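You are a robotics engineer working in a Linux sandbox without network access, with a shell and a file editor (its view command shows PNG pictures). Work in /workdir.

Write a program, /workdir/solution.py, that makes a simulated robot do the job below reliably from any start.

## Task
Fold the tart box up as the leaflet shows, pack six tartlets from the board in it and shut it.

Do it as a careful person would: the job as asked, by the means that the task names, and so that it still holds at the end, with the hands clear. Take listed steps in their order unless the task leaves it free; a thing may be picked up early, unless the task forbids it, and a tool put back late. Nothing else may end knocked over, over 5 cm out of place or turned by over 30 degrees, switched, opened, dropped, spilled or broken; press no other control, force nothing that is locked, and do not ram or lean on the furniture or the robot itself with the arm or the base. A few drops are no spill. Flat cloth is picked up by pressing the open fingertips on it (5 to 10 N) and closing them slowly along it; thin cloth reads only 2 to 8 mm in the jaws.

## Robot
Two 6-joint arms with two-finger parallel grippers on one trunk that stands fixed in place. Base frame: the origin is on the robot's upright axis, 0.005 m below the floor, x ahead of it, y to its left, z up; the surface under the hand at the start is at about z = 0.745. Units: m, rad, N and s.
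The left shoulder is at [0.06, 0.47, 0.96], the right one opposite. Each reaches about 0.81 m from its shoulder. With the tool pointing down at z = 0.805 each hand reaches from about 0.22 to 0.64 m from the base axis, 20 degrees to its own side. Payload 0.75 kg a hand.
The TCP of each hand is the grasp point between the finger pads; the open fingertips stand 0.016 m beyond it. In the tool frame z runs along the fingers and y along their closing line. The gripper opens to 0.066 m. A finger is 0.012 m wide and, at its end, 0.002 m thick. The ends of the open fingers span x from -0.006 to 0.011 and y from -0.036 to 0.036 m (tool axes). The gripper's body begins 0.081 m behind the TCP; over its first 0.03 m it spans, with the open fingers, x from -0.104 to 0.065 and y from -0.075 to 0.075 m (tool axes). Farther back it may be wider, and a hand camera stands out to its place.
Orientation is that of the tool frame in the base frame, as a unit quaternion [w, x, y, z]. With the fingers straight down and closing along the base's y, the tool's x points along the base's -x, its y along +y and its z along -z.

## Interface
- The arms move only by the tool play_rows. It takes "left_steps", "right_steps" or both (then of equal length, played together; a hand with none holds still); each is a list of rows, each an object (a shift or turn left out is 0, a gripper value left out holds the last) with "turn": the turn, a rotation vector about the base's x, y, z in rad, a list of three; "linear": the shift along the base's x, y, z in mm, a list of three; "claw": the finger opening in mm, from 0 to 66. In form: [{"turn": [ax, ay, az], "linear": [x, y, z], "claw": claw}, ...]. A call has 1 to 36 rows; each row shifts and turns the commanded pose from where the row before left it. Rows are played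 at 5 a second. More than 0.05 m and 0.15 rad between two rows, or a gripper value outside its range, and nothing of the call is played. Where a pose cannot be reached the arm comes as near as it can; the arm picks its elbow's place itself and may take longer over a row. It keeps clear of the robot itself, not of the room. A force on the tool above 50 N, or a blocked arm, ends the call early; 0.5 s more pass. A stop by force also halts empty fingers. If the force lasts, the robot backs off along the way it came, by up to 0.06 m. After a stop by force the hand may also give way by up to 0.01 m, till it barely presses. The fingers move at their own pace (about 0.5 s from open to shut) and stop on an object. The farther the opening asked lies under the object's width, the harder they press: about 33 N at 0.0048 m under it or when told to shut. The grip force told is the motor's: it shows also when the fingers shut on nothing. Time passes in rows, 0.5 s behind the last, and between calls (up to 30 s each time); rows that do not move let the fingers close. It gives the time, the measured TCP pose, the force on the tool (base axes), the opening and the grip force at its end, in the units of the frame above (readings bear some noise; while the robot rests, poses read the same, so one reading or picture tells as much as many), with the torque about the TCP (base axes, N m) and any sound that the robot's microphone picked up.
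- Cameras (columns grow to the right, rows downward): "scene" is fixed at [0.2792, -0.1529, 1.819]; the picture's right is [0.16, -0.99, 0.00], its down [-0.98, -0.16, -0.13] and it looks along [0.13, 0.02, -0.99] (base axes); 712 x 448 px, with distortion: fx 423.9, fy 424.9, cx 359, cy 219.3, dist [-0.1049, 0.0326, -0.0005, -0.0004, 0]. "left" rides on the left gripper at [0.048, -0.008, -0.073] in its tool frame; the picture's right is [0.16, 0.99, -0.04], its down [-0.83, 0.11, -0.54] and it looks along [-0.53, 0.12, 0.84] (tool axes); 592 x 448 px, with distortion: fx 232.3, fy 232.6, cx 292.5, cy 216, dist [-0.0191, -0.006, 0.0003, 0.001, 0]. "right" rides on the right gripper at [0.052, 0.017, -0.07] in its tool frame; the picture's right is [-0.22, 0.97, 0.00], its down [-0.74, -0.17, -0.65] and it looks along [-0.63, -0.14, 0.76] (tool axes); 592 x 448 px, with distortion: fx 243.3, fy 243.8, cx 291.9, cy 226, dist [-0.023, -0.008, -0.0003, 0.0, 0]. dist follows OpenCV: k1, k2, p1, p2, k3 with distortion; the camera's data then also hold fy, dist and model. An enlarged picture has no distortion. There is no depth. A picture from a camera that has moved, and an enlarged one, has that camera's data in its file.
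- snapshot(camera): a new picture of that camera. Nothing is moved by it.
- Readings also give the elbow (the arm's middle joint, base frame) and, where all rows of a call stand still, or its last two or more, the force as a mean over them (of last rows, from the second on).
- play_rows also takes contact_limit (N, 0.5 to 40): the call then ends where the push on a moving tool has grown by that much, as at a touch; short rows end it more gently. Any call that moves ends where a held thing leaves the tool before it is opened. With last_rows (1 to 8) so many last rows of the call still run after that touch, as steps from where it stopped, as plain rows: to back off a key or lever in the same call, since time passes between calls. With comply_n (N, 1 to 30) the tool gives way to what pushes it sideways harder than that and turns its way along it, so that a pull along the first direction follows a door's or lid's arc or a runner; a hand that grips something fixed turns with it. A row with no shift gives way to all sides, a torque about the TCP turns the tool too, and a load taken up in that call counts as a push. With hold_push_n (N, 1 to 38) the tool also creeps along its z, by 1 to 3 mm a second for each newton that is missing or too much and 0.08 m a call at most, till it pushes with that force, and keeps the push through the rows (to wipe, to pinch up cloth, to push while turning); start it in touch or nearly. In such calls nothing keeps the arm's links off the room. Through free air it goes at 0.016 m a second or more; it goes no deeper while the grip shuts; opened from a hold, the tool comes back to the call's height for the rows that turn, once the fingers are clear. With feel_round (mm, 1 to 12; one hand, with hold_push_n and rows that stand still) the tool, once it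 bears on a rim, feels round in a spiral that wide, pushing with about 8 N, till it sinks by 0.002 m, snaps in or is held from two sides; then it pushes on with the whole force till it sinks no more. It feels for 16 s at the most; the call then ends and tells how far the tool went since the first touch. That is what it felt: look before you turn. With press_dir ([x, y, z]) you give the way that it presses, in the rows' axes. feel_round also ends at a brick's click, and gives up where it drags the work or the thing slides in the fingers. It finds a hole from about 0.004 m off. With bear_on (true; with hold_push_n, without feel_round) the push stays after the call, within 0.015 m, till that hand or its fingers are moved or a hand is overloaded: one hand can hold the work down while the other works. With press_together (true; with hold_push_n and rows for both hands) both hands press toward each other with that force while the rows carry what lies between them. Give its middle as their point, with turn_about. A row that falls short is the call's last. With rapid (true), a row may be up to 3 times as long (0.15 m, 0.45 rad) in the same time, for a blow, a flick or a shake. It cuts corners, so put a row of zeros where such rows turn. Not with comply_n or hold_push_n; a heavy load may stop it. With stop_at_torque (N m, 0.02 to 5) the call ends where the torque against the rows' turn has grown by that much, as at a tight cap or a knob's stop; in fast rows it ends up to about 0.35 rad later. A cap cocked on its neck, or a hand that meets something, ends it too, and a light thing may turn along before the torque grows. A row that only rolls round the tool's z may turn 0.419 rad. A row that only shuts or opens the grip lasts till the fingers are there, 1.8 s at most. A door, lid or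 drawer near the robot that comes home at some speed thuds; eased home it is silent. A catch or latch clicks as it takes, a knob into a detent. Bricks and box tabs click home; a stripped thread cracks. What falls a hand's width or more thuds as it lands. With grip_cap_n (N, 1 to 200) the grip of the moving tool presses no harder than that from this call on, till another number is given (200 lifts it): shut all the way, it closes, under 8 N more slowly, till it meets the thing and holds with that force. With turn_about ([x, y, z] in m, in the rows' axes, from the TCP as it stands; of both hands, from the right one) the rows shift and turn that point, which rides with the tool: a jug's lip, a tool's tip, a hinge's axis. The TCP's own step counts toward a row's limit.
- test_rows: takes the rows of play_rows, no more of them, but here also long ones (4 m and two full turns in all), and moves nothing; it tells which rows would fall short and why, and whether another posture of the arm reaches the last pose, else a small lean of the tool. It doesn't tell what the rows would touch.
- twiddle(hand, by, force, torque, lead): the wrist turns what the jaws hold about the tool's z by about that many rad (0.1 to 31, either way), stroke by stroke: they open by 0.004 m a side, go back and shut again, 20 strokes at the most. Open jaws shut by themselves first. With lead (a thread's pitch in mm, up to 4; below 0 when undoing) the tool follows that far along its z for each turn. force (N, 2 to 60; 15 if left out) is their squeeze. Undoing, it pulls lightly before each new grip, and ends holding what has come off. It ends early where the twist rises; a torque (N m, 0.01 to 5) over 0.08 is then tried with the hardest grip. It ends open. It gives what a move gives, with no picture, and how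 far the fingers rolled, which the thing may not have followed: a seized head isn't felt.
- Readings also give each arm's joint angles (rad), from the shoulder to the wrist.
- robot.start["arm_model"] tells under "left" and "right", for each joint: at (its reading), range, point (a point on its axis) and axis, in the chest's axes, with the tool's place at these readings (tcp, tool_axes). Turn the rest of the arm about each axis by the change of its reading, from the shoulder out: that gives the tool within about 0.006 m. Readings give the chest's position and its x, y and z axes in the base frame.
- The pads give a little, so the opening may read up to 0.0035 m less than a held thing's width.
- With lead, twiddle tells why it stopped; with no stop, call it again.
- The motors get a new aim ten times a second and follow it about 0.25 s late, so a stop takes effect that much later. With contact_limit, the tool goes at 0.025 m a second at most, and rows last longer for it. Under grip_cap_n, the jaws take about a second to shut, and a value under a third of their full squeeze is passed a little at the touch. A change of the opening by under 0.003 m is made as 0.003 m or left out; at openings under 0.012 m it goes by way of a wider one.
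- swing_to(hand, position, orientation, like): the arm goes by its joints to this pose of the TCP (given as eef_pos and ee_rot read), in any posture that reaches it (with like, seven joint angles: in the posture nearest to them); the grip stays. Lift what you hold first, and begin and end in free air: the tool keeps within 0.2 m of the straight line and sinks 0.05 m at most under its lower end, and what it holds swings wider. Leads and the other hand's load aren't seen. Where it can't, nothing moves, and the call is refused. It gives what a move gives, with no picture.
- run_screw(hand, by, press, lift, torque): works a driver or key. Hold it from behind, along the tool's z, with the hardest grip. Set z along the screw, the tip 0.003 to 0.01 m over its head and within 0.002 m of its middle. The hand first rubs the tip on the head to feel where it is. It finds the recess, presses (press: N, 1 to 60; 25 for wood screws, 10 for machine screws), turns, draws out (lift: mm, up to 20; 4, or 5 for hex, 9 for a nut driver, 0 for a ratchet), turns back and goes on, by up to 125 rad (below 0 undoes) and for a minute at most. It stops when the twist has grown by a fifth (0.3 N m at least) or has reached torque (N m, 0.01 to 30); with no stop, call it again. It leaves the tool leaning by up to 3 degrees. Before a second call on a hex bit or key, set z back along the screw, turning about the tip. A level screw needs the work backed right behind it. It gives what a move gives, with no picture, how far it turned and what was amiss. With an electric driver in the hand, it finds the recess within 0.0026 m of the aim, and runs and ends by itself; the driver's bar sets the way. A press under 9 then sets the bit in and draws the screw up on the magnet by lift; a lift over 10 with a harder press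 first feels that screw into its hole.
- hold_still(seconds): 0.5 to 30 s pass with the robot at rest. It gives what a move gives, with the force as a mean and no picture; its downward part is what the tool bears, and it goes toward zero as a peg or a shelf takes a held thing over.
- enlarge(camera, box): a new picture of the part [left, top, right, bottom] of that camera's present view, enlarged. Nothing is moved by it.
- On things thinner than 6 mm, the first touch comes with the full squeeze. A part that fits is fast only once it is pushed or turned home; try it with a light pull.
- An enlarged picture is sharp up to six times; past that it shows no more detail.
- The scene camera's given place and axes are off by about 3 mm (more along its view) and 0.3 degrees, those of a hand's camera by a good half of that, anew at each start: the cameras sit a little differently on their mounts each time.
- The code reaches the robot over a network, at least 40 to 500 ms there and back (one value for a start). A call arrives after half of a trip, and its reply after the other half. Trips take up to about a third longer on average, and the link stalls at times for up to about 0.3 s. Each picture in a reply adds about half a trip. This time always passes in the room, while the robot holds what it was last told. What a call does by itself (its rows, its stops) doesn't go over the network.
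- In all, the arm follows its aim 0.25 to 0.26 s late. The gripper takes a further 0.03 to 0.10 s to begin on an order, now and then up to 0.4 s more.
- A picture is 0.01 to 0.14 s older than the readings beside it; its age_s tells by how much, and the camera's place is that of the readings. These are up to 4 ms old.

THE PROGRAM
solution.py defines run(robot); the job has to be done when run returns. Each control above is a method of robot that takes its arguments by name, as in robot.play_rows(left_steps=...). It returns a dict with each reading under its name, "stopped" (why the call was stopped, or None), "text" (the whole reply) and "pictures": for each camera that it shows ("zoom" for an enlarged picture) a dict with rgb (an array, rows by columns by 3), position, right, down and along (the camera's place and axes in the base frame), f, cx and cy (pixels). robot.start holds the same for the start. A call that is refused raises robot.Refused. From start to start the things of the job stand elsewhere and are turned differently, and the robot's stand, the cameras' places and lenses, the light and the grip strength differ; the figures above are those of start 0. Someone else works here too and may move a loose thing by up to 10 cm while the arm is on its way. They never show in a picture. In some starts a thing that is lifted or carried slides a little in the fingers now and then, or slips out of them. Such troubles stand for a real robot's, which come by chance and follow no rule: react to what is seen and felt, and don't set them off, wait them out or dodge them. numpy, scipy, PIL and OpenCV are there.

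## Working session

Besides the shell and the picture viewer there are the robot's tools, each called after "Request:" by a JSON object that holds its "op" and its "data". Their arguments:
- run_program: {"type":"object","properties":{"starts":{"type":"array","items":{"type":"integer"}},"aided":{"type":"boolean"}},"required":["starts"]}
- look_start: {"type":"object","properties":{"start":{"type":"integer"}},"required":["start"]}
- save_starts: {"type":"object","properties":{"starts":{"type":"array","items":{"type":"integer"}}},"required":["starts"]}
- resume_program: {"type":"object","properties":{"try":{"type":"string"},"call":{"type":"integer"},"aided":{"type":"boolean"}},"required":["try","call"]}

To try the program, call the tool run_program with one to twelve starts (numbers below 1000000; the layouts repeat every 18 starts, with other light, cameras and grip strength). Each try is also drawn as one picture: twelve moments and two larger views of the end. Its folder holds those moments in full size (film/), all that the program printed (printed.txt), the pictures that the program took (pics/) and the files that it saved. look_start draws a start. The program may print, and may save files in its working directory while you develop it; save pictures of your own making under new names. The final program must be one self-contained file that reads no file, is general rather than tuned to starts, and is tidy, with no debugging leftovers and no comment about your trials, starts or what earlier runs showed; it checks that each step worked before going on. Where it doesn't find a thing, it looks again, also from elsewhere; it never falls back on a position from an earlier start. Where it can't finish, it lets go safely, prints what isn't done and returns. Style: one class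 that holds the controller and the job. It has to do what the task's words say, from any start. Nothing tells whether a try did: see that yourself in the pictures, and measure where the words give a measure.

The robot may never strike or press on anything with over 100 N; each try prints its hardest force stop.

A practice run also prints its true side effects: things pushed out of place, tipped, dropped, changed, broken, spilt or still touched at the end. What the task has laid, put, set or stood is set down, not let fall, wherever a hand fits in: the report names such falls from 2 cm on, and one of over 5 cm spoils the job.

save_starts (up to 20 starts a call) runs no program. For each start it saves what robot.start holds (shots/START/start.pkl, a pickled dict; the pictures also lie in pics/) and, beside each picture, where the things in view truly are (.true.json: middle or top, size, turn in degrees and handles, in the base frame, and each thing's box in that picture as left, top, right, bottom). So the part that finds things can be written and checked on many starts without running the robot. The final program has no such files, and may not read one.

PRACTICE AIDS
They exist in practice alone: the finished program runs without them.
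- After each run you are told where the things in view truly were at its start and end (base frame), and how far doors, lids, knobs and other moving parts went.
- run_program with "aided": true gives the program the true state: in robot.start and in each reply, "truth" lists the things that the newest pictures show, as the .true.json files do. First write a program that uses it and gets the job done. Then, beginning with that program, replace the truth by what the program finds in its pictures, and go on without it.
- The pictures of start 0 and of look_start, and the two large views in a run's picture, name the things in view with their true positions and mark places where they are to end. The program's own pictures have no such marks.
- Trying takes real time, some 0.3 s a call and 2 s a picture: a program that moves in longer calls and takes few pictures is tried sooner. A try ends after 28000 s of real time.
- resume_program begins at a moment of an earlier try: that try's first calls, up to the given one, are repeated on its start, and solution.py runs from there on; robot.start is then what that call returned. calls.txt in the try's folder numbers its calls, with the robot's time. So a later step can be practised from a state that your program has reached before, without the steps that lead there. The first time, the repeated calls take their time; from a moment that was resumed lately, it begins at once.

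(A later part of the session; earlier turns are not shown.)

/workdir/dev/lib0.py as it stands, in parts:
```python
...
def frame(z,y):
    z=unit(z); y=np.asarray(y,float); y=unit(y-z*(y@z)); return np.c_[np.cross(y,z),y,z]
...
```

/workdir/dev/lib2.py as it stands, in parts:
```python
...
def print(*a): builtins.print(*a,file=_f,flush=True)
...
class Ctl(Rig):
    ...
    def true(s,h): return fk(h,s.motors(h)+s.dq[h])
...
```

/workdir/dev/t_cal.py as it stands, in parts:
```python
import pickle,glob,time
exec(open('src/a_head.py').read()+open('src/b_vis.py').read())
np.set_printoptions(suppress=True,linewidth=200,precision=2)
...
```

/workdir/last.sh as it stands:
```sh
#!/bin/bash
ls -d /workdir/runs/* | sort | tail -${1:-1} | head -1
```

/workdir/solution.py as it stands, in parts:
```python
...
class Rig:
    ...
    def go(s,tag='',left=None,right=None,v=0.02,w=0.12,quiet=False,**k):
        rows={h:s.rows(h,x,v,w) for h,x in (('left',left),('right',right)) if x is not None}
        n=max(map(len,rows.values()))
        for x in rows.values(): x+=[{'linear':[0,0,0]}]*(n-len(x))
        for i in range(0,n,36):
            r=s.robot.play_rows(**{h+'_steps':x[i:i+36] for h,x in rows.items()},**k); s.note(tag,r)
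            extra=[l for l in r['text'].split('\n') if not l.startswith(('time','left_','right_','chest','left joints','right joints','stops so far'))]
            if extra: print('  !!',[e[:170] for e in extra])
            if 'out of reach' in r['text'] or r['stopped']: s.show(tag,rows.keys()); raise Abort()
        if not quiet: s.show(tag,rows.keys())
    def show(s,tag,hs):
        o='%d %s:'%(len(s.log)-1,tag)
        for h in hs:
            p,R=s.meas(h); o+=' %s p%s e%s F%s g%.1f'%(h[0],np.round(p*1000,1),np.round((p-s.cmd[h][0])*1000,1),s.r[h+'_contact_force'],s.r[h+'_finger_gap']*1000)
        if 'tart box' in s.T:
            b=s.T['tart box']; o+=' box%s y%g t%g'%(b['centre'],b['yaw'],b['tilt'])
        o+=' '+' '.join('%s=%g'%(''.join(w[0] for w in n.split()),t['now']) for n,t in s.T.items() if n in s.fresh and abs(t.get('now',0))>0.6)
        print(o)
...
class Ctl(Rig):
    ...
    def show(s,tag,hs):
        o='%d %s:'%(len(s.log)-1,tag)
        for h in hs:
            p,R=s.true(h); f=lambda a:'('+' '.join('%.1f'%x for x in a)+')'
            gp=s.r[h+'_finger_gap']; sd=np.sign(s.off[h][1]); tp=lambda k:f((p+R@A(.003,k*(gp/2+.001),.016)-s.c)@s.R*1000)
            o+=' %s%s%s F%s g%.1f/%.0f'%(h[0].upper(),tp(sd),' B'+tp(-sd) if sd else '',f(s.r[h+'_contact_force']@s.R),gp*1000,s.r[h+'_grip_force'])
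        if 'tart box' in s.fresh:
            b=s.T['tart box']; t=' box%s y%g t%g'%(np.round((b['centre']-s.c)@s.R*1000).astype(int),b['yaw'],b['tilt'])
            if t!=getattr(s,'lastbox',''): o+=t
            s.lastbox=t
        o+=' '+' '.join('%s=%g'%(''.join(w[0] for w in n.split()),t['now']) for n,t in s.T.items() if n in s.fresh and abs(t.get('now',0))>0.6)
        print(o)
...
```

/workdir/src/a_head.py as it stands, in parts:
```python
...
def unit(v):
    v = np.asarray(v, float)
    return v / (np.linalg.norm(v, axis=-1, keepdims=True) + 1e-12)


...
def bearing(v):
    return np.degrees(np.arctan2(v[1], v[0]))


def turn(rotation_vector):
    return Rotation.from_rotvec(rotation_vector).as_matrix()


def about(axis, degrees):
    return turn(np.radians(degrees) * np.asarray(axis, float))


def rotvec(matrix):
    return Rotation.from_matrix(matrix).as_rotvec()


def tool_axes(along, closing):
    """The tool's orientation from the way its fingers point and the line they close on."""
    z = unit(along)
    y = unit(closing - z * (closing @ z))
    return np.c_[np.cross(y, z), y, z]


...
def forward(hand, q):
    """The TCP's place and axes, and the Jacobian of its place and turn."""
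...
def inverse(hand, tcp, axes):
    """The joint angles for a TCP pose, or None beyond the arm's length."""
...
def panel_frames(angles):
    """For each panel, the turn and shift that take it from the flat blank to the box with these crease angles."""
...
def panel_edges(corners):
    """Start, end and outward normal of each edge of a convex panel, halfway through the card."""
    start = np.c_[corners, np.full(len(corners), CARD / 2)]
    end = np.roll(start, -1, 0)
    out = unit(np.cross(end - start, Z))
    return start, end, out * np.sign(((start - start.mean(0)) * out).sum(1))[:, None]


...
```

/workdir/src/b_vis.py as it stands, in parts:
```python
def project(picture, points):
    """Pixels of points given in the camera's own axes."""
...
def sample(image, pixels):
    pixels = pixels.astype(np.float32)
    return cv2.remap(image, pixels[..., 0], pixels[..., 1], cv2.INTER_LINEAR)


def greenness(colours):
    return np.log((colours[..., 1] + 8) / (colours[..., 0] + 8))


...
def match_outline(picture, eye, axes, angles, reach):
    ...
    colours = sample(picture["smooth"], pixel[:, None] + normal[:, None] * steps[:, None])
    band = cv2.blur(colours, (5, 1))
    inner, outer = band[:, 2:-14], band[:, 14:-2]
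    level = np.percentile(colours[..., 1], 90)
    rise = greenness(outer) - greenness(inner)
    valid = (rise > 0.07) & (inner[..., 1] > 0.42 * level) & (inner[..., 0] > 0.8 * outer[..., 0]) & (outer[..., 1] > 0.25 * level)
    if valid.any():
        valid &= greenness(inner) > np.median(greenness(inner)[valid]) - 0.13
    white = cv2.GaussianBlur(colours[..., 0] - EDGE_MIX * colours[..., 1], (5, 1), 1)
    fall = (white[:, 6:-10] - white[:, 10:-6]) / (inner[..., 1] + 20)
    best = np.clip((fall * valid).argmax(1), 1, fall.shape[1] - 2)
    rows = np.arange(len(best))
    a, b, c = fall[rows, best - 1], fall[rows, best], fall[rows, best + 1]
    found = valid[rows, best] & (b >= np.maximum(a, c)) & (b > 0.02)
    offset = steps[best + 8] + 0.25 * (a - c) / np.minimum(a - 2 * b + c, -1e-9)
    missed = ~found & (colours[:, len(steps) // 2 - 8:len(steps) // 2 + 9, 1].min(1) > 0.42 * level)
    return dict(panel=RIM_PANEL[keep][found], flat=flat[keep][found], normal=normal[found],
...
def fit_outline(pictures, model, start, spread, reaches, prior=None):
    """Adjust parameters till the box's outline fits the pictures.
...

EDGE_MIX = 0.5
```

```bash
cd /workdir && python3 - <<'E'
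import re
s=open('src/b_vis.py').read()
s=s.replace("EDGE_MIX * colours","0.5 * colours").replace("\n\nEDGE_MIX = 0.5\n","")
open('src/b_vis.py','w').write(s)
E
cat > src/c_ctl.py <<'E'


class Trouble(Exception):
    """A step did not go as it should."""


def gravity_sag(hand, q):
    """How far each joint gives under the arm's weight."""
    _, axes, spins, pivots = forward(hand, q)
    links = (unit(pivots[2] - pivots[1]), unit(pivots[3] - pivots[2]), axes[:, 2])
    gives = (vec(0, 13, 0, 0, 0, 0), vec(0, 9, 10, 0, 0, 0), vec(0, 3, 3, 6, 6, 0))
    return (sum(spins @ np.cross(link, -Z) * give for link, give in zip(links, gives)) + vec(0, 0, 3, 0, 2, 0)) / 1000


def waypoint(at, axes, claw, finger=0, gap=None, push=(0, 0, 0), speed=20.0):
    """A fingertip (finger -1 or 1, 0 for midway) at a place, pushing with a force, reached at `speed` mm a row."""
    tip = vec(3, finger * ((claw if gap is None else gap) / 2 + 1), 16)
    return dict(tcp=at - axes @ tip, axes=axes, tip=tip, claw=float(claw), push=np.asarray(push, float), speed=speed)


PLINTH_EDGE, PLINTH_TOP = 181.0, 875.0
HAND_HULL = np.array([(x, y, z) for x, half, z in ((3, 36, 16), (-25, 70, -75), (25, 70, -75), (-25, 70, -115), (25, 70, -115),
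                                                   (-115, 25, -100), (-115, 25, -145), (50, 25, -70), (-30, 35, -200), (30, 35, -200))
                      for y in (-half, half)], float)
LANE = (300.0, 410.0)


class TartBoxJob:
    def __init__(self, robot):
        self.robot = robot
        self.reading = robot.start
        self.errors = {hand: np.zeros(15) for hand in HANDS}    # joint zeros, base shift, camera shift and turn
        self.commanded = {hand: self.read_pose(hand) for hand in HANDS}
        self.wanted = {hand: self.pose(hand) for hand in HANDS}
        self.claw = {hand: None for hand in HANDS}
        self.push = {hand: np.zeros(3) for hand in HANDS}
        self.trim = {hand: np.zeros(6) for hand in HANDS}
        self.heading = {hand: np.zeros(6) for hand in HANDS}
        self.table = 745.0
        self.box = np.zeros(3)                                  # x, y, yaw
        self.angles = dict.fromkeys(CREASES, 0.0)
        self.scene_error = np.zeros(6)

    # ---- Arms

    def call(self, control, **arguments):
        reply = getattr(self.robot, control)(**arguments)
        if "left_eef_pos" in reply:
            self.reading = reply
        return reply

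    def read_pose(self, hand):
        w, x, y, z = self.reading[hand + "_ee_rot"]
        return np.array(self.reading[hand + "_eef_pos"]) * 1000, Rotation.from_quat([x, y, z, w]).as_matrix()

    def motors(self, hand):
        coarse = np.delete(self.reading[hand + "_joint angles"], 2) * JOINT_SIGN[hand]
        fine = inverse(hand, *self.read_pose(hand))
        return fine if fine is not None and abs(fine - coarse).max() < 0.02 else coarse

    def pose(self, hand, motors=None, errors=None):
        """Where the TCP truly is."""
        errors = self.errors[hand] if errors is None else errors
        tcp, axes = forward(hand, (self.motors(hand) if motors is None else motors) + np.radians(errors[:6]))[:2]
        return tcp + errors[6:9], axes

    def gap(self, hand):
        return self.reading[hand + "_finger_gap"] * 1000

    def joints(self, hand, tcp, axes, margin=0.0):
        """The motor angles that truly give this pose, or None where the arm can't take it."""
        q = inverse(hand, tcp - self.errors[hand][6:9], axes)
        if q is None:
            return None
        q = q - np.radians(self.errors[hand][:6])
        usable = (q > JOINT_LOW + margin).all() and (q < JOINT_HIGH - margin).all() and min(q[2], q[4]) > 0.26 + margin
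        return q if usable else None

    def can_reach(self, hand, point, margin=0.15):
        q = self.joints(hand, point["tcp"], point["axes"], margin)
        if q is None:
            return False
        for tcp, axes in (forward(hand, q)[:2], (point["tcp"], point["axes"])):
            hull = tcp + HAND_HULL @ axes.T
            if ((hull[:, 0] < PLINTH_EDGE + 40 * margin) & (hull[:, 2] < PLINTH_TOP)).any():
                return False
        return True

    def row(self, hand, q, claw, push):
        """The rows that bring the joints to q, allowing for their sag, their friction and the push wanted."""
        tcp, _, spins, pivots = forward(hand, q)
        strain = np.cross(spins, tcp - pivots) @ push / JOINT_STIFFNESS
        tcp, axes = forward(hand, q - gravity_sag(hand, q) + JOINT_STICTION * self.heading[hand] + strain)[:2]
        tcp, axes = tcp + self.trim[hand][:3], turn(self.trim[hand][3:]) @ axes
        shift, spin = tcp - self.commanded[hand][0], rotvec(axes @ self.commanded[hand][1].T)
        count = int(max(np.linalg.norm(shift) / 49, np.linalg.norm(spin) / 0.148)) + 1
        rows = [{"linear": list(shift / count), "turn": list(spin / count)} for _ in range(count)]
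        if claw != self.claw[hand]:
            rows[0]["claw"] = claw
        self.commanded[hand], self.claw[hand] = (tcp, axes), claw
        return rows

    def path(self, hand, way):
        """Joint angles, opening and push, row by row. A waypoint with no speed is reached by the joints' own way."""
        (tcp, axes), push = self.wanted[hand], self.push[hand]
        q = self.joints(hand, tcp, axes)
        steps = [(self.motors(hand) if q is None else q, None, push)]
        for point in way:
            begin, q0 = tcp + axes @ point["tip"], steps[-1][0]
            shift, spin = point["tcp"] + point["axes"] @ point["tip"] - begin, rotvec(point["axes"] @ axes.T)
            q1 = self.joints(hand, point["tcp"], point["axes"])
            if q1 is None:
                raise Trouble(f"the {hand} arm can't reach there")
            if point["speed"]:
                count = int(max(np.linalg.norm(shift) / point["speed"], np.linalg.norm(spin) / 0.1)) + 1
            else:
                count = int(max(np.linalg.norm(shift) / 40, np.linalg.norm(spin) / 0.13, abs(q1 - q0).max() / 0.18)) + 1
            for part in np.arange(1, count + 1) / count:
                now = turn(spin * part) @ axes
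                q = self.joints(hand, begin + shift * part - now @ point["tip"], now) if point["speed"] else q0 + (q1 - q0) * part
                if q is None or abs(q - steps[-1][0]).max() > 1:
                    raise Trouble(f"the {hand} arm can't follow that way")
                steps.append((q, point["claw"], push + (point["push"] - push) * part))
            tcp, axes, push = point["tcp"], point["axes"], point["push"]
        return steps

    def move(self, left=(), right=(), **options):
        """Take one hand or both through waypoints."""
        ways = {hand: list(way) for hand, way in zip(HANDS, (left, right)) if len(way)}
        paths = {hand: self.path(hand, way) for hand, way in ways.items()}
        rows = {hand: [] for hand in ways}
        for hand, path in paths.items():
            for before, step in zip(path, path[1:]):
                self.heading[hand] = np.clip(self.heading[hand] + (step[0] - before[0]) / 0.002, -1, 1)
                rows[hand] += self.row(hand, *step)
            last = ways[hand][-1]
            self.wanted[hand], self.push[hand] = (last["tcp"], last["axes"]), last["push"]
        length = max(map(len, rows.values()))
        for first in range(0, length, 36):
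            part = {hand + "_steps": (own + [{"linear": [0, 0, 0]}] * length)[first:min(first + 36, length)]
                    for hand, own in rows.items()}
            reply = self.call("play_rows", **part, **options)
            if reply["stopped"] or "out of reach" in reply["text"]:
                for hand in ways:
                    self.commanded[hand], self.wanted[hand] = self.read_pose(hand), self.pose(hand)
                    self.push[hand], self.claw[hand] = np.zeros(3), None
                raise Trouble(reply["stopped"] or "an arm fell short")

    def settle(self, hand, way, within=2.0, **options):
        """Move through free air, and trim away what the hand then lies off its aim."""
        for _ in range(3):
            self.move(**{hand: way}, **options)
            tcp, axes = self.pose(hand)
            off = np.r_[tcp - self.wanted[hand][0], rotvec(axes @ self.wanted[hand][1].T)]
            limit = vec(5, 5, 5, 0.02, 0.02, 0.02)
            self.trim[hand] = np.clip(self.trim[hand] - off * vec(0.6, 0.6, 0.6, 0.3, 0.3, 0.3), -limit, limit)
            if np.linalg.norm(off[:3]) < within:
                return
            way = way[-1:]

    def wake(self, hand):
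        """Make the arm's commanded pose a known one."""
        tcp, axes = self.read_pose(hand)
        x, y, z, w = Rotation.from_matrix(axes).as_quat()
        self.call("swing_to", hand=hand, position=list(tcp / 1000), orientation=[w, x, y, z],
                  like=list(self.reading[hand + "_joint angles"]))
        self.commanded[hand], self.wanted[hand] = (tcp, axes), self.pose(hand)

    # ---- Seeing

    def picture(self, camera, reply=None):
        picture = dict((reply or self.call("snapshot", camera=camera))["pictures"][camera], camera=camera)
        picture["smooth"] = cv2.GaussianBlur(picture["rgb"].astype(np.float32), (0, 0), 0.7)
        eye, axes = np.array(picture["position"]) * 1000, np.c_[picture["right"], picture["down"], picture["along"]]
        if camera in HANDS:
            tcp, tool = self.read_pose(camera)
            picture["motors"], eye, axes = self.motors(camera), (eye - tcp) @ tool, tool.T @ axes
        picture["mount"] = eye, axes
        return picture

    def camera(self, picture, errors=None):
        """The true place and axes of the camera that took a picture."""
        eye, axes = picture["mount"]
        if picture["camera"] not in HANDS:
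            errors = self.scene_error if errors is None else errors
            return eye + errors[:3], turn(np.radians(errors[3:])) @ axes
        errors = self.errors[picture["camera"]] if errors is None else errors
        tcp, tool = self.pose(picture["camera"], picture["motors"], errors)
        return tcp + tool @ (eye + errors[9:12]), tool @ turn(np.radians(errors[12:])) @ axes

    def box_frame(self, box=None):
        x, y, yaw = self.box if box is None else box
        return vec(x, y, self.table), about(Z, yaw)

    def seen_from_box(self, camera, box=None):
        origin, axes = self.box_frame(box)
        return (camera[0] - origin) @ axes, axes.T @ camera[1]

    def top_view(self, picture, height=0.0):
        """The picture laid onto GRID, at a height over the table."""
        eye, axes = self.camera(picture)
        points = (np.dstack([GRID, np.full(GRID.shape[:2], self.table + height)]) - eye) @ axes
        return sample(picture["smooth"], project(picture, points)) * (points[..., 2:] > 0.5 * np.linalg.norm(points, axis=2)[..., None])

    def table_and_card(self, picture):
        """Which cells of GRID show bare table, and which show something white."""
        view = self.top_view(picture)
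        green, light = greenness(view), view[..., 1]
        middle = (abs(GRID - (470, 200)) < (200, 500)).all(2) & (light > 60)
        table_green = np.percentile(green[middle], 85)
        table_light = np.median(light[middle & (abs(green - table_green) < 0.04)])
        bright = middle & (light > table_light) & (green < table_green - 0.08) & (green > table_green - 0.4)
        card_green = np.median(green[bright]) if bright.any() else table_green - 0.25
        share = (green - card_green) / (table_green - card_green)
        return (share > 0.55) & (light > 0.45 * table_light), (abs(share) < 0.45) & (light > 0.75 * table_light)

    def search_box(self, picture, yaws):
        """The place and yaw at which the box's plan best covers something white with table around it."""
        table, card = (mask.astype(np.float32) for mask in self.table_and_card(picture))
        frames, best = panel_frames(self.angles), (-np.inf, None)
        for yaw in yaws:
            shape = np.zeros((191, 191), np.float32)
            for name, (axes, shift) in frames.items():
                corners = (panel_edges(PANELS[name][3])[0] @ axes.T + shift) @ about(Z, yaw).T
                cv2.fillConvexPoly(shape, np.round(corners[:, 1::-1] / CELL + 95).astype(np.int32), 1)
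            border = cv2.dilate(shape, np.ones((9, 9))) - shape
            score = sum(cv2.filter2D(image, -1, kernel, borderType=cv2.BORDER_CONSTANT)
                        for image, kernel in ((0.3 * card - 2 * table, shape), (table - 3 * card, border)))
            if score.max() > best[0]:
                best = score.max(), vec(*GRID[np.unravel_index(score.argmax(), score.shape)], yaw)
        return best[1]

    def find_blank(self, picture):
        """Find the flat blank in a scene picture; its known size also gives the table's height."""
        def model(x, _):
            eye, axes = self.seen_from_box(self.camera(picture), x[:3])
            return eye - Z * x[3], axes, {}

        guess = np.r_[self.search_box(picture, np.arange(-180, 180, 3)), 0]
        x, _, good, bad = fit_outline([picture], model, guess, vec(15, 15, 4, 8), (8, 5, 3, 2))
        self.box, self.table = x[:3], self.table + x[3]
        return good.sum(), bad.sum()

    def calibration_views(self, hand, count):
        """Poses from which the hand's camera sees the blank, picked to tell the most about the arm's errors."""
        origin, box_axes = self.box_frame()
        marks = origin + RIM_POINT[abs(RIM_POINT[:, :2] - (0, 75)).__gt__((120, 255)).any(1)][::5] @ box_axes.T
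        picture, random, options = self.picture(hand, self.robot.start), np.random.default_rng(0), []
        for _ in range(6000):
            at = vec(random.uniform(*LANE), origin[1] + random.uniform(-330, 330), self.table + random.uniform(100, 170))
            along = unit(origin + box_axes @ vec(random.uniform(-90, 90), random.uniform(-170, 300), 0) - at - Z * 90)
            point = waypoint(at, tool_axes(along, about(Z, random.uniform(0, 360))[0]), 66, speed=0)
            if along[2] > -cos(42) or at[0] - 200 * along[0] > LANE[1] + 50 or not self.can_reach(hand, point, 0.3):
                continue
            picture["motors"] = self.joints(hand, point["tcp"], point["axes"])
            cameras = [self.camera(picture, errors) for errors in np.r_[np.zeros((1, 15)), np.diag(ARM_ERRORS) / 100]]
            pixels = np.array([project(picture, (marks - eye) @ axes) for eye, axes in cameras])
            shown = (abs(pixels[0] - (296, 105)) < (270, 85)).all(1) & (unit(marks - cameras[0][0]) @ cameras[0][1][:, 2] > 0.6)
            if shown.sum() >= 14:
                slope = (pixels[1:] - pixels[0])[:, shown].reshape(15, -1) * 100 / np.sqrt(shown.sum())
                options.append((slope @ slope.T, picture["motors"], point))
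            if len(options) == 150:
                break
        known, chosen = np.eye(15), []
        for _ in range(min(count, len(options))):
            chosen.append(options.pop(int(np.argmax([np.linalg.slogdet(known + option[0])[1] for option in options]))))
            known += chosen[-1][0]
        q = self.motors(hand)
        while chosen:
            _, q, point = chosen.pop(int(np.argmin([abs(option[1] - q).max() for option in chosen])))
            yield point

    def calibrate(self, hand, count):
        """Learn the arm's errors from pictures of the flat blank."""
        def model(errors, picture):
            return *self.seen_from_box(self.camera(picture, errors)), {}

        pictures = []
        for point in list(self.calibration_views(hand, count)):
            self.move(**{hand: [point, point]})
            pictures.append(self.picture(hand))
        errors, spread, good, bad = fit_outline(pictures, model, self.errors[hand], ARM_ERRORS, (40, 30, 20, 12, 6, 3, 3), np.zeros(15))
        self.errors[hand] = errors
        self.wanted[hand] = self.pose(hand)
        print(hand, errors.round(2), spread.round(2), good.sum(), bad.sum())  # DEV

    def park(self, hand):
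        at = vec(300, 720 if hand == "left" else -380, self.table + 230)
        self.move(**{hand: [waypoint(at, tool_axes(-Z, Y), 66, speed=0)]})

    def at(self, place, along, closing, claw, box=None, push=(0, 0, 0), **more):
        """A waypoint given in the box's frame."""
        origin, axes = self.box_frame(box)
        return waypoint(origin + axes @ place, axes @ tool_axes(along, closing), claw, push=axes @ push, **more)
E
python3 - <<'E'
s=open('/workdir/src/c_ctl.py').read()
s=s.replace("LANE = (300.0, 410.0)\n","LANE = (300.0, 410.0)\nARM_ERRORS = vec(*[2.5] * 6, 6, 6, 6, 1.5, 1.5, 1.5, 0.2, 0.2, 0.2)\nCELL = 4.0\nGRID = np.dstack(np.meshgrid(np.arange(60, 900, CELL), np.arange(-600, 1000, CELL), indexing=\"ij\"))\n")
s=s.replace("abs(RIM_POINT[:, :2] - (0, 75)).__gt__((120, 255)).any(1)","(abs(RIM_POINT[:, :2] - (0, 75)) > (120, 255)).any(1)")
open('/workdir/src/c_ctl.py','w').write(s)
E
cat > dev/off.py <<'E'
import pickle,glob,time,json,sys
for _f in sorted(glob.glob('/workdir/src/[a-w]_*.py')): globals().setdefault('_src',[]).append(open(_f).read())
open('/tmp/all.py','w').write(''.join(_src)); exec(compile(''.join(_src),'/tmp/all.py','exec'))
np.set_printoptions(suppress=True,linewidth=200,precision=2)
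class Fake:
    def __init__(s,i):
        s.start=pickle.load(open(f'/workdir/shots/{i}/start.pkl','rb')); T=json.load(open(f'/workdir/shots/{i}/pics/000_scene.true.json')); s.T=T if isinstance(T,list) else T['things']
        b=[t for t in s.T if t['name']=='tart box'][0]; s.box=vec(b['centre'][0]*1000,b['centre'][1]*1000,b['yaw']); s.table=b['foot_top_z'][0]*1000
E
cat > /tmp/t.py <<'E'
exec(open('/workdir/dev/off.py').read())
for i in range(18):
    f=Fake(i); j=TartBoxJob(f); t=time.time(); g=j.find_blank(j.picture('scene',f.start)); t1=time.time()-t
    print(i,j.box-f.box,round(j.table-f.table,1),g,round(t1,1),[len(list(j.calibration_views(h,7))) for h in HANDS] if i in(0,11,16) else '',round(time.time()-t,1),j.motors('left'),j.read_pose('left')[0].round(),j.read_pose('right')[0].round())
E
python3 /tmp/t.py | sed 's/np.int64//g'
```

```text
0 [2.59 2.6  0.36] 1.2 ((317), (1)) 1.4 [7, 7] 2.3 [-1.12  0.66  0.83 -0.    1.68 -1.12] [287.  -4. 985.] [ 304. -347.  988.]
1 [ 3.19 -3.35 -0.26] -5.7 ((257), (0)) 1.4  1.4 [-0.97  0.57  1.05 -0.    1.54 -0.96] [348.  53. 964.] [ 459. -388.  985.]
2 [10.21 -3.71 -0.06] -1.4 ((316), (3)) 1.4  1.4 [-1.13  0.71  0.88  0.    1.58 -1.13] [287. -15. 945.] [ 379. -428. 1010.]
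3 [ 5.94 -0.75 -0.62] -2.4 ((286), (26)) 1.4  1.4 [-1.01  0.88  0.4  -0.    1.89 -1.  ] [353.   3. 992.] [ 385. -321. 1034.]
4 [-0.38  0.01  0.31] -4.6 ((133), (6)) 1.4  1.4 [-0.71  0.14  1.65  0.    1.37 -0.7 ] [357. 216. 983.] [341. -86. 983.]
5 [-0.02  3.36  0.22] 3.4 ((197), (5)) 1.4  1.4 [-0.98  0.64  0.91 -0.    1.62 -0.97] [350.  36. 972.] [ 356. -308. 1020.]
6 [6.83 0.92 0.77] -2.3 ((271), (8)) 1.4  1.4 [-0.66  0.25  1.57  0.    1.35 -0.65] [391. 215. 965.] [ 327. -134. 1019.]
7 [ 2.19 -3.37 -0.48] -4.5 ((199), (3)) 1.3  1.3 [-0.98  0.64  0.79  0.    1.73 -0.97] [ 351.   39. 1006.] [ 436. -344.  966.]
8 [ 4.14 -0.61 -0.18] -9.4 ((290), (0)) 1.4  1.4 [-1.08  0.44  1.03 -0.    1.7  -1.07] [ 284.   50. 1037.] [ 364. -312.  996.]
9 [ 1.2  -3.08  0.19] -1.3 ((91), (0)) 1.5  1.5 [-0.71  0.16  1.55 -0.    1.46 -0.71] [ 362.  209. 1006.] [ 334. -113. 1014.]
10 [ 4.55 -4.65  0.38] 0.6 ((253), (0)) 1.5  1.5 [-1.08  0.44  0.96 -0.    1.77 -1.07] [ 284.   55. 1059.] [ 437. -253.  980.]
11 [1.16 2.83 0.03] -0.0 ((217), (0)) 1.5 [7, 7] 2.5 [-0.17  0.11  1.56  0.    1.49 -0.17] [ 441.  406. 1022.] [345. -66. 979.]
12 [ 1.65 -6.    0.44] 4.1 ((333), (19)) 1.4  1.4 [-1.09  0.49  0.96  0.    1.72 -1.08] [ 286.   39. 1035.] [ 346. -234. 1017.]
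13 [2.31 1.13 0.45] -2.0 ((249), (17)) 1.4  1.4 [-0.74  0.27  1.44 -0.    1.46 -0.74] [377. 179. 992.] [ 329. -126. 1038.]
14 [-0.98 -1.83 -0.23] 2.1 ((246), (4)) 1.4  1.4 [-1.    0.76  0.59 -0.    1.81 -0.99] [ 352.   18. 1000.] [ 406. -348. 1041.]
15 [ 1.57 10.23  0.16] 2.1 ((294), (11)) 1.4  1.4 [-0.91  0.31  1.38  0.    1.47 -0.9 ] [332. 122. 992.] [ 348. -232. 1052.]
16 [ 1.58 -3.28  0.06] 2.3 ((354), (1)) 1.4 [7, 7] 2.3 [-0.87  0.1   1.4  -0.    1.67 -0.87] [ 306.  177. 1076.] [ 271.  -99. 1062.]
17 [  1.23 -10.55   0.39] -1.7 ((296), (3)) 1.5  1.5 [-0.89  0.23  1.41  0.    1.53 -0.89] [ 324.  142. 1018.] [ 281.  -66. 1061.]
```

```bash
cd /workdir && python3 - <<'E'
s=open('src/c_ctl.py').read()
s=s.replace("""            for before, step in zip(path, path[1:]):
                self.heading[hand] = np.clip(self.heading[hand] + (step[0] - before[0]) / 0.002, -1, 1)
                rows[hand] += self.row(hand, *step)
""","""            if path[-1][1] != path[-2][1]:
                path.append(path[-1])
            # The fingers answer a row sooner than the arm does, so they are told a row later.
            for (q_before, claw, _), (q, _, push) in zip(path, path[1:]):
                self.heading[hand] = np.clip(self.heading[hand] + (q - q_before) / 0.002, -1, 1)
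                rows[hand] += self.row(hand, q, claw, push)
""").replace("if q is None else q, None, push)]","if q is None else q, self.claw[hand], push)]").replace("6, 6, 6, 1.5","8, 8, 8, 1.5")
s+='''
    def look(self, hand, loose=(), shift=8.0):
        """Correct the box's place, and the angles of the loose creases (name: how far each may be off)."""
        loose = dict(loose)

        def model(x, picture):
            return *self.seen_from_box(self.camera(picture), x[:3]), {**self.angles, **dict(zip(loose, x[3:]))}

        start = np.r_[self.box, [self.angles[name] for name in loose]]
        x, spread, good, bad = fit_outline([self.picture(hand)], model, start, vec(shift, shift, shift / 4, *loose.values()), (20, 12, 8, 4, 3))
        self.box = x[:3]
        self.angles.update(zip(loose, x[3:]))
        return spread, good, bad
'''
open('src/c_ctl.py','w').write(s)
E
cat > src/d_fold.py <<'E'

    # ---- Folding a flap with one hand: one finger holds the card down inside the crease, the other works the flap

    def straddle(self, flap, inside, height, roll, gap, claw=None, press=0.0, pull=0.0, **more):
        """The holding fingertip `inside` the crease, with the hand rolled so that the other finger rises."""
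        out, sense = flap["out"], flap["sense"]
        return self.at(flap["crease"] - out * inside + Z * height, out * sin(roll) - Z * cos(roll), sense * (out * cos(roll) + Z * sin(roll)),
                       gap if claw is None else claw, finger=-sense, gap=gap, push=-press * Z - pull * out, **more)

    def flap(self, name, length, along=0.0):
        _, out, crease, _ = PANELS[name]
        flaps = [dict(name=name, out=out, length=length, crease=out * crease + abs(np.cross(out, Z)) * along, sense=sense) for sense in (1, -1)]
        return min(flaps, key=lambda flap: self.strain("left", self.straddle(flap, 16, 0, 0, 66)))

    def strain(self, hand, point):
        q = self.joints(hand, point["tcp"], point["axes"])
        return 99 if q is None else abs(q[5]) + 10 * (not self.can_reach(hand, point, 0.0))

    def hover(self, flap):
        self.move([self.straddle(flap, -20, 170, 0, 66, speed=0)] * 2)

    def hold_down(self, flap, inside, roll, press):
        self.settle("left", [self.straddle(flap, inside, 60, roll, 66, speed=35), self.straddle(flap, inside, 10, roll, 66)], within=3)
        self.move([self.straddle(flap, inside, CARD, roll, 66, press=press * k / 3, speed=5) for k in range(4)])

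    def let_go(self, flap, inside, roll, press=22):
        gaps = np.r_[np.arange(self.gap("left") + 4, 64, 7), 66]
        way = [self.straddle(flap, inside, CARD, roll, gap, press=press) for gap in gaps]
        self.move(way + [self.straddle(flap, inside, CARD, roll, 66, press=press / 2), self.straddle(flap, inside, 8, roll, 66),
                         self.straddle(flap, inside, 12, 0, 66), self.straddle(flap, min(inside, 25), 60, 0, 66)])

    def pry(self, flap, top=33, cap=12, press=30):
        """Pinch the flap's edge and roll the hand, so that friction lifts it."""
        length, angle = flap["length"], self.angles[flap["name"]]
        inside = 63.5 - length * cos(angle) - 2 * sin(angle)
        up_finger = max(length * sin(angle) - 0.7, 0)

        def roll_and_gap(a):
            edge = vec(inside + length * cos(a), length * sin(a) - 2.7)
            gap = np.sqrt(edge @ edge - up_finger ** 2)
            return bearing(edge) - bearing((gap, up_finger)), gap - 1

        self.hold_down(flap, inside, -1.7, press)
        self.move([self.straddle(flap, inside, CARD, -1.7, roll_and_gap(angle)[1], 0, press, 2)] * 8, grip_cap_n=cap)
        steps = [step for step in map(roll_and_gap, np.arange(angle + 2, 90, 3)) if step[0] < top]
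        for part in np.array_split(steps, 2):
            self.move([self.straddle(flap, inside, CARD, roll, gap, 0, press, 2 + roll / 7) for roll, gap in part])
            roll, gap = part[-1]
            if self.gap("left") < gap - 10:
                break
        self.let_go(flap, inside, roll)

    def bend(self, flap, end, press=28, top=40):
        """Close the fingers on a flap that is off the table, and roll the hand on over it."""
        length, angle = flap["length"], self.angles[flap["name"]]
        inside = 60 - length * cos(angle)
        steps = [(0, 66, angle)]
        for a in np.arange(angle, end, 0.5):
            roll = np.clip((a - 65) * 0.75, 0, top)
            face = np.linspace(0, length, 100)[:, None] * vec(cos(a), sin(a)) + vec(inside + 1.6 * sin(a), -2 - 1.6 * cos(a))
            touched = face[face @ vec(-sin(roll), cos(roll)) >= 0] @ vec(cos(roll), sin(roll))
            gap = min(touched.max(initial=1) - 1, steps[-1][1])
            if steps[-1][1] - gap >= 3 or roll - steps[-1][0] > 4 or a >= end - 0.5:
                steps.append((roll, gap, a))
        self.hold_down(flap, inside, 0, press)
        self.move([self.straddle(flap, inside, CARD, roll, gap, None, press, np.interp(a, (30, 125, 175), (2, 6, 2))) for roll, gap, a in steps],
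                  grip_cap_n=200)
        self.let_go(flap, inside, steps[-1][0])
        self.angles[flap["name"]] = 0.565 * (end - 12)

    def carry(self, sign, goal):
        """Slide the box to a place by one of its side walls."""
        angle = self.angles[SIDES[sign] + " side"]
        flap = self.flap(SIDES[sign] + " side", 47.2)
        roll = angle - 90

        def grip(up, claw, box=None, **more):
            up_wall = flap["out"] * cos(angle) + Z * sin(angle)
            return self.at(flap["crease"] + Z * 1.6 + up_wall * up, -up_wall, flap["out"] * flap["sense"], claw, box, **more)

        self.settle("left", [grip(80, 40, speed=0), grip(22, 40)])
        self.move([grip(22, 0)] * 4, grip_cap_n=200)
        count = int(max(np.linalg.norm((goal - self.box)[:2]) / 12, abs(goal - self.box)[2] / 2.5)) + 1
        self.move([grip(22, 0, box) for box in np.linspace(self.box, goal, count + 1)])
        self.box = goal
        self.move([grip(22, 15), grip(22, 30), grip(22, 30), grip(80, 30)])
E
cat > dev/harness.py <<'E'


import pickle, builtins, traceback, time
np.set_printoptions(suppress=True, linewidth=200, precision=1)
_f=open('out.txt','w')
def print(*a): builtins.print(*a,file=_f,flush=True)
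_s=lambda a,k=1:'('+' '.join('%.*f'%(k,x) for x in a)+')'
_n=lambda n:''.join(w[0] for w in n.split())
class Dev(TartBoxJob):
    def __init__(s,robot):
        super().__init__(robot); s.n=0; s.T={}; s.log=[]; s.tips={h:0 for h in HANDS}; s.shown={}; s.t0=None; s.quiet=False; s.take(robot.start)
    def take(s,r):
        for t in r.get('truth',[]):
            if t['name']!='tartlet': s.T[t['name'].replace('tart box ','')]=t
        if 'truth' in r: s.fresh=[t['name'].replace('tart box ','') for t in r['truth']]; s.tarts=[t for t in r['truth'] if t['name']=='tartlet']
    def call(s,c,**k):
        s.n+=1; r=super().call(c,**k); s.take(r)
        if c!='snapshot' and c!='enlarge':
            extra=[l for l in r['text'].split('\n') if not l.startswith(('time','left_','right_','chest','left joints','right joints','stops so far'))]
            if extra: print('  !!',[e[:200] for e in extra])
        return r
    def tbox(s):
        b=s.T['tart box']; t=vec(b['centre'][0]*1000,b['centre'][1]*1000,b['yaw'])
        if s.t0 is None: s.t0=s.box-t
        return t+s.t0
    def truth(s):
        if not s.T: return ''
        d=s.tbox()-s.box; now={'box':_s(np.r_[d[:2]@about(Z,s.box[2])[:2,:2],d[2]],0)+('tilt%g'%s.T['tart box']['tilt'] if s.T['tart box']['tilt'] else '')}
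        now.update({_n(n):'%.0f'%(round(t['now'])+0.) for n,t in s.T.items() if 'now' in t})
        o=' '.join('%s=%s'%kv for kv in now.items() if s.shown.get(kv[0],'0')!=kv[1]); s.shown=now; return o
    def sync(s,box=True):
        s.angles.update({n:t['now'] for n,t in s.T.items() if n in s.angles})
        if box: s.box=s.tbox()
    def move(s,left=(),right=(),**k):
        import sys; fr=sys._getframe(1); tag=(fr.f_back if fr.f_code.co_name=='settle' else fr).f_code.co_name; n=s.n
        try: super().move(left,right,**k)
        finally:
            o='%d %s:'%(s.n,tag); c,B=s.box_frame()
            for h,w in zip(HANDS,(left,right)):
                if not len(w): continue
                p,R=s.pose(h); g=s.gap(h); sd=np.sign(w[-1]['tip'][1]); tp=lambda k:_s((p+R@vec(3,k*(g/2+1),16)-c)@B)
                o+=' %s%s%s F%s g%.1f/%.0f'%(h[0].upper(),tp(sd),tp(-sd) if sd else '',_s(s.reading[h+'_contact_force']@B,0),g,s.reading[h+'_grip_force'])
            if s.n>n and not s.quiet and tag not in QUIET: print(o,s.truth())
    def picture(s,camera,reply=None):
        p=super().picture(camera,reply); s.log.append(dict(n=s.n,pic={k:v for k,v in p.items() if k!='smooth'},state=s.state())); return p
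    def state(s): return pickle.loads(pickle.dumps({k:v for k,v in s.__dict__.items() if k not in('robot','log','reading')}))
    def look(s,*a,**k):
        b=s.box.copy(); an=dict(s.angles); r=super().look(*a,**k); d=s.box-b
        print('%d look moved'%s.n,_s(np.r_[d[:2]@about(Z,b[2])[:2,:2],d[2]]),' '.join('%s~%.0f'%(_n(n),v) for n,v in s.angles.items() if v!=an[n]),'sd',_s(r[0]),r[1].sum(),r[2].sum(),s.truth()); return r
    def mark(s,name): pickle.dump(s.state(),open('state_%s.pkl'%name,'wb')); print('== mark',name,s.n,'t=%.0f'%s.reading['time'])
QUIET={'calibrate','park','hover'}
STATE=None
def run(robot):
    g=Dev(robot)
    if STATE: g.__dict__.update(pickle.loads(STATE)); g.take(robot.start)
    try: exp(g)
    except Exception: print(traceback.format_exc()[-700:])
    finally: g.mark('end'); pickle.dump(g.log,open('log.pkl','wb'))
E
cat > mk.sh <<'E'
#!/bin/bash
# usage: mk.sh exp.py [run-number mark]   (dev build; with run+mark embeds the saved state for resume_program)
cd /workdir; cat src/[a-w]_*.py dev/harness.py $1 > solution.py
if [ -n "$2" ]; then python3 - <<P >> solution.py
import glob,pickle,sys
d=glob.glob('runs/$2*')[0]; b=open(d+'/state_$3.pkl','rb').read(); print('STATE=%r'%b); print(d,pickle.loads(b)['n'],file=sys.stderr)
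P
fi
python3 -m py_compile solution.py
E
cat > dev/x1.py <<'E'
def side(g,sign):
    name=SIDES[sign]+' side'; f=g.flap(name,47.2); g.hover(f); g.look('left')
    for k in range(5):
        if g.angles[name]>24: break
        g.pry(f); g.hover(f); g.angles[name]+=10; g.look('left',{name:15}); g.sync(False)
    g.bend(f,135); g.hover(f); g.look('left',{name:15}); g.sync(False)
def exp(g):
    for h in HANDS: g.wake(h)
    print(g.find_blank(g.picture('scene')),g.box,g.table); g.tbox(); print(g.t0)
    g.park('right'); g.calibrate('left',8); g.park('left'); g.calibrate('right',6); g.park('right'); g.mark('cal')
    side(g,1); g.mark('s1'); g.carry(1,vec(385,200,10)); side(g,-1); g.mark('s2')
E
./mk.sh dev/x1.py
```

```text
(no output)
```

Request:
{"op": "run_program", "data": {"starts": [12], "aided": true}}

```text
start 12: the program ran to its end; ended at 192 s after 83 calls; force stops 0; side effects: none; picture: runs/025_start12/film.png
truly, at the start (base frame, m): tart box middle [0.401, 0.203, 0.748], turned 17.0 degrees; tartlet middle [0.444, -0.282, 0.769], turned -179.0 degrees; tart box inside top [0.4, 0.205, 0.75], turned 17.0 degrees; tartlet middle [0.501, -0.198, 0.769], turned -59.0 degrees; tartlet middle [0.411, -0.204, 0.769], turned -67.0 degrees; tartlet middle [0.58, -0.148, 0.769], turned 57.0 degrees; tartlet middle [0.498, -0.091, 0.769], turned -15.0 degrees; tartlet middle [0.424, -0.144, 0.769], turned 8.0 degrees; tart box left front ear middle [0.319, 0.06, 0.748], turned to -0.0 degrees (shut 90.0, open 0.0); board middle [0.479, -0.18, 0.753], turned -45.0 degrees; tart box left side middle [0.286, 0.168, 0.748], turned to 0.0 degrees (shut 90.0, open 0.0); tart box front wall middle [0.433, 0.098, 0.748], turned to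 -0.0 degrees (shut 90.0, open 0.0); tart box wall top middle [0.441, 0.072, 0.748], turned to -0.0 degrees (shut 90.0, open 0.0); tart box inner wall middle [0.449, 0.047, 0.748], turned to 0.0 degrees (shut 90.0, open 0.0); tart box left back ear middle [0.254, 0.272, 0.748], turned to 0.0 degrees (shut 90.0, open 0.0); tart box right front ear middle [0.549, 0.131, 0.748], turned to -0.0 degrees (shut 90.0, open 0.0)
truly, at the end (base frame, m): tart box middle [0.398, 0.203, 0.748], turned 18.0 degrees; tartlet middle [0.444, -0.282, 0.769], turned -179.0 degrees; tart box inside top [0.397, 0.204, 0.75], turned 18.0 degrees; tartlet middle [0.501, -0.198, 0.769], turned -59.0 degrees; tartlet middle [0.411, -0.204, 0.769], turned -67.0 degrees; tartlet middle [0.58, -0.148, 0.769], turned 57.0 degrees; tartlet middle [0.498, -0.091, 0.769], turned -15.0 degrees; tartlet middle [0.424, -0.144, 0.769], turned 8.0 degrees; tart box right side middle [0.512, 0.239, 0.748], turned to 0.0 degrees (shut 90.0, open 0.0); tart box right front ear middle [0.546, 0.132, 0.748], turned to 0.1 degrees (shut 90.0, open 0.0); tart box right back ear middle [0.479, 0.343, 0.748], turned to 0.1 degrees (shut 90.0, open 0.0); tart box front wall middle [0.431, 0.098, 0.748], turned to 0.0 degrees (shut 90.0, open 0.0); tart box back wall middle [0.365, 0.308, 0.748], turned to 0.0 degrees (shut 90.0, open 0.0); box leaflet middle [0.797, 0.198, 0.879], turned -92.0 degrees; tart box wall top middle [0.439, 0.072, 0.748], turned to -0.0 degrees (shut 90.0, open 0.0); tart box inner wall middle [0.447, 0.047, 0.748], turned to -0.0 degrees (shut 90.0, open 0.0)
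truly, parts that move: tart box left front ear turns from 90 (shut) to 0 (open) degrees: -0 at the start, -0 to -0 on the way, -0 at the end; tart box left side turns from 90 (shut) to 0 (open) degrees: 0 at the start, 0 to 0 on the way, 0 at the end; tart box front wall turns from 90 (shut) to 0 (open) degrees: -0 at the start, -0 to -0 on the way, 0 at the end; tart box wall top turns from 90 (shut) to 0 (open) degrees: -0 at the start, -0 to -0 on the way, -0 at the end; tart box inner wall turns from 90 (shut) to 0 (open) degrees: 0 at the start, 0 to 0 on the way, -0 at the end; tart box left back ear turns from 90 (shut) to 0 (open) degrees: 0 at the start, 0 to 0 on the way, 0 at the end; tart box right front ear turns from 90 (shut) to 0 (open) degrees: -0 at the start, -0 to 0.1 on the way, 0.1 at the end; tart box back wall turns from 90 (shut) to 0 (open) degrees: -0 at the start, -0 to -0 on the way, 0 at the end
```

```bash
cd /workdir && cat $(./last.sh)/out.txt; tail -2 $(./last.sh)/calls.txt | cut -c1-150
```

```text
(np.int64(331), np.int64(16)) [402.7 197.   17.4] 751.2168850202689
[ 1.7 -6.   0.4]
left [-1.   0.3 -0.2  3.6  2.7 -0.1  9.3 -8.1  4.3  0.7  0.8  1.7  0.2 -0.1 -0. ] [0.  0.1 0.1 0.  0.  0.2 0.2 0.2 0.4 0.2 0.2 0.2 0.  0.  0.2] 1376 163
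right [ -1.6  -0.   -0.2   5.2   1.6  -0.1   7.1 -12.1   4.2   0.5  -0.6  -1.9   0.1  -0.2   0. ] [0.1 0.1 0.1 0.  0.  0.2 0.9 0.4 1.1 0.2 0.2 0.5 0.  0.  0.2] 1165 81
== mark cal 37 t=82
39 look moved (-0.1 -0.1 -0.3)  sd (0.2 0.5 0.1) 106 0 box=(0 0 0)
40 hold_down: L(80.0 0.5 8.0)(147.9 1.0 5.7) F(-1 0 2) g65.9/0 
41 hold_down: L(79.3 0.1 1.5)(146.9 0.3 -0.9) F(6 -4 35) g65.6/0 
42 pry: L(78.5 0.2 1.9)(143.9 0.6 -0.1) F(7 -5 23) g63.4/10 
43 pry: L(79.2 0.3 1.8)(126.3 -0.0 13.1) F(3 -3 29) g46.4/0 
44 let_go: L(79.5 -1.1 56.8)(147.4 -1.3 56.8) F(1 -0 -3) g65.9/0 box=(-1 0 0)
46 look moved (-0.4 0.3 0.0) rs~-1 sd (0.3 0.6 0.1 3.5) 104 0 box=(-0 0 0)
47 hold_down: L(80.6 -1.8 9.7)(148.5 -2.0 7.8) F(1 -0 2) g65.9/0 
48 hold_down: L(79.6 -0.5 1.4)(146.8 -0.6 -0.5) F(8 -5 34) g65.3/0 
49 pry: L(79.0 -0.2 1.6)(144.0 0.1 -0.1) F(11 -7 25) g63.0/10 
50 pry: L(78.9 -0.2 1.6)(117.6 -0.6 11.2) F(2 -2 26) g37.8/0 
51 let_go: L(81.6 -0.7 59.5)(149.5 -0.5 59.4) F(1 -1 -3) g65.9/0 
53 look moved (-0.5 -0.1 0.2) rs~1 sd (0.3 0.6 0.1 3.7) 106 0 box=(0 0 0)
54 hold_down: L(80.8 0.3 10.7)(148.6 0.6 8.5) F(1 -0 1) g65.9/0 
55 hold_down: L(78.9 -0.7 1.6)(146.5 -0.5 -0.8) F(2 -1 34) g65.6/0 
56 pry: L(78.5 -0.4 1.8)(143.9 -0.1 -0.3) F(5 -3 23) g63.4/10 
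57 pry: L(79.0 -0.5 1.6)(121.9 -0.8 12.2) F(3 -2 28) g42.2/0 
58 let_go: L(80.2 -2.1 59.7)(147.8 -1.9 59.6) F(0 0 -3) g65.6/0 box=(-1 1 0)
60 look moved (-0.8 -0.0 0.0) rs~-0 sd (0.3 0.6 0.1 3.5) 106 0 box=(-0 1 0)
61 hold_down: L(78.6 -1.2 7.3)(146.2 -1.3 5.3) F(-0 0 2) g65.6/0 
62 hold_down: L(78.5 -1.0 7.1)(146.0 -1.2 5.1) F(-1 2 1) g65.6/0 
63 hold_down: L(77.5 0.4 7.3)(145.1 0.1 5.0) F(-1 0 2) g65.6/0 
64 hold_down: L(77.2 0.9 1.7)(144.8 0.7 -1.3) F(2 -3 28) g65.6/0 
65 pry: L(77.1 1.1 2.1)(144.0 1.0 -0.5) F(4 -3 19) g65.0/10 box=(-0 1 1)
66 pry: L(77.3 1.0 1.8)(123.4 0.4 12.8) F(1 -4 25) g45.4/0 
67 let_go: L(83.9 2.2 62.5)(151.8 2.2 62.6) F(0 -0 -4) g65.9/0 
69 look moved (-0.8 -0.1 0.0) rs~0 sd (0.4 0.7 0.1 3.8) 104 0 box=(1 1 1)
70 hold_down: L(83.3 1.5 13.2)(151.2 1.6 11.3) F(1 -0 2) g65.9/0 
71 hold_down: L(82.0 0.1 10.8)(149.9 -0.0 8.9) F(0 -1 2) g65.9/0 
72 hold_down: L(80.4 1.3 1.3)(147.9 1.4 -0.8) F(4 -2 30) g65.6/0 
73 pry: L(80.3 1.4 1.7)(144.6 1.5 -0.4) F(8 -4 24) g62.4/9 
74 pry: L(80.2 1.3 2.0)(117.6 0.9 11.1) F(-4 1 27) g36.5/0 box=(-0 1 1)
75 let_go: L(80.7 -1.2 60.9)(148.6 -0.9 60.8) F(0 -2 -5) g65.9/0 
77 look moved (-0.2 -0.1 0.1) rs~-0 sd (0.3 0.6 0.1 3.8) 105 0 
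78 hold_down: L(84.7 -1.8 12.1)(152.6 -1.7 12.3) F(1 -1 3) g65.9/0 
79 hold_down: L(82.9 -0.0 1.6)(150.2 0.3 1.4) F(5 -5 28) g65.3/0 
80 bend: L(81.6 0.1 1.4)(83.2 0.0 2.7) F(5 -3 29) g0.0/26 
81 let_go: L(86.5 -0.2 58.3)(154.1 0.1 58.3) F(0 -0 -3) g65.6/0 
83 look moved (-1.8 0.5 0.3) rs~91 sd (0.6 0.6 0.3 2.4) 51 107 box=(2 1 1)
== mark s1 83 t=192
way in ways.items()}
                   ~~~~~~~~~^^^^^^^^^^^
  File "solution.py", line 383, in path
    shift, spin = point["tcp"] + point["axes"] @ point["tip"] - begin, rotvec(point["axes"] @ axes.T)
                                                                       ~~~~~~^^^^^^^^^^^^^^^^^^^^^^^^
  File "solution.py", line 37, in rotvec
    return Rotation.from_matrix(matrix).as_rotvec()
           ~~~~~~~~~~~~~~~~~~~~^^^^^^^^
  File "scipy/spatial/transform/_rotation.pyx", line 1143, in scipy.spatial.transform._rotation.Rotation.from_matrix
ValueError: Non-positive determinant (left-handed or null coordinate frame) in rotation matrix 0: [[0.6 0.2 1. ]
 [0.2 0.1 0.3]
 [0.  0.  0. ]].

== mark end 83 t=192
82 191.6 s play_rows
83 191.7 s snapshot
```

```bash
cd /workdir && cat > dev/x2.py <<'E'
def exp(g):
    g.quiet=True; name='right side'; f=g.flap(name,47.2); g.hover(f)
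    for cap,pull,r0,press in ((12,2,-1.7,30),(12,8,-1.7,30),(18,2,-1.7,30),(18,8,-1.7,30),(200,8,-1.7,34),(12,5,-3,30),(18,5,-3,30)):
        g.hover(f); g.look('left'); L=47.2; a=16.3
        rg=lambda th:(bearing((a+L*cos(th),L*sin(th)-2.7)),np.hypot(a+L*cos(th),L*sin(th)-2.7)-1)
        def st():
            c,B=g.box_frame(); p,R=g.pose('left'); gp=g.gap('left'); t=[(p+R@vec(3,k*f['sense']*(gp/2+1),16)-c)@B for k in(-1,1)]
            th=g.T[name]['now']; F=g.reading['left_contact_force']@B
            return '[A%.1f,%.1f B%.1f,%.1f th%.1f slip%.1f G%.0f F%.0f,%.0f]'%(t[0][0],t[0][2],t[1][0],t[1][2],th,t[1][2]-L*sin(th),g.reading['left_grip_force'],F[0],F[2])
        g.hold_down(f,a,r0,press)
        g.move([g.straddle(f,a,CARD,r0,rg(0)[1],0,press,pull)]*8,grip_cap_n=cap); o=st()
        for ths in ((2,4),(6,8),(10,12),(12,)*8):
            g.move([g.straddle(f,a,CARD,*rg(t),0,press,pull) for t in ths]); o+=st()
            if g.gap('left')<55: break
        print(cap,pull,r0,press,o); g.let_go(f,a,rg(ths[-1])[0])
E
./mk.sh dev/x2.py 025 cal
```

```text
runs/025_start12 37
```

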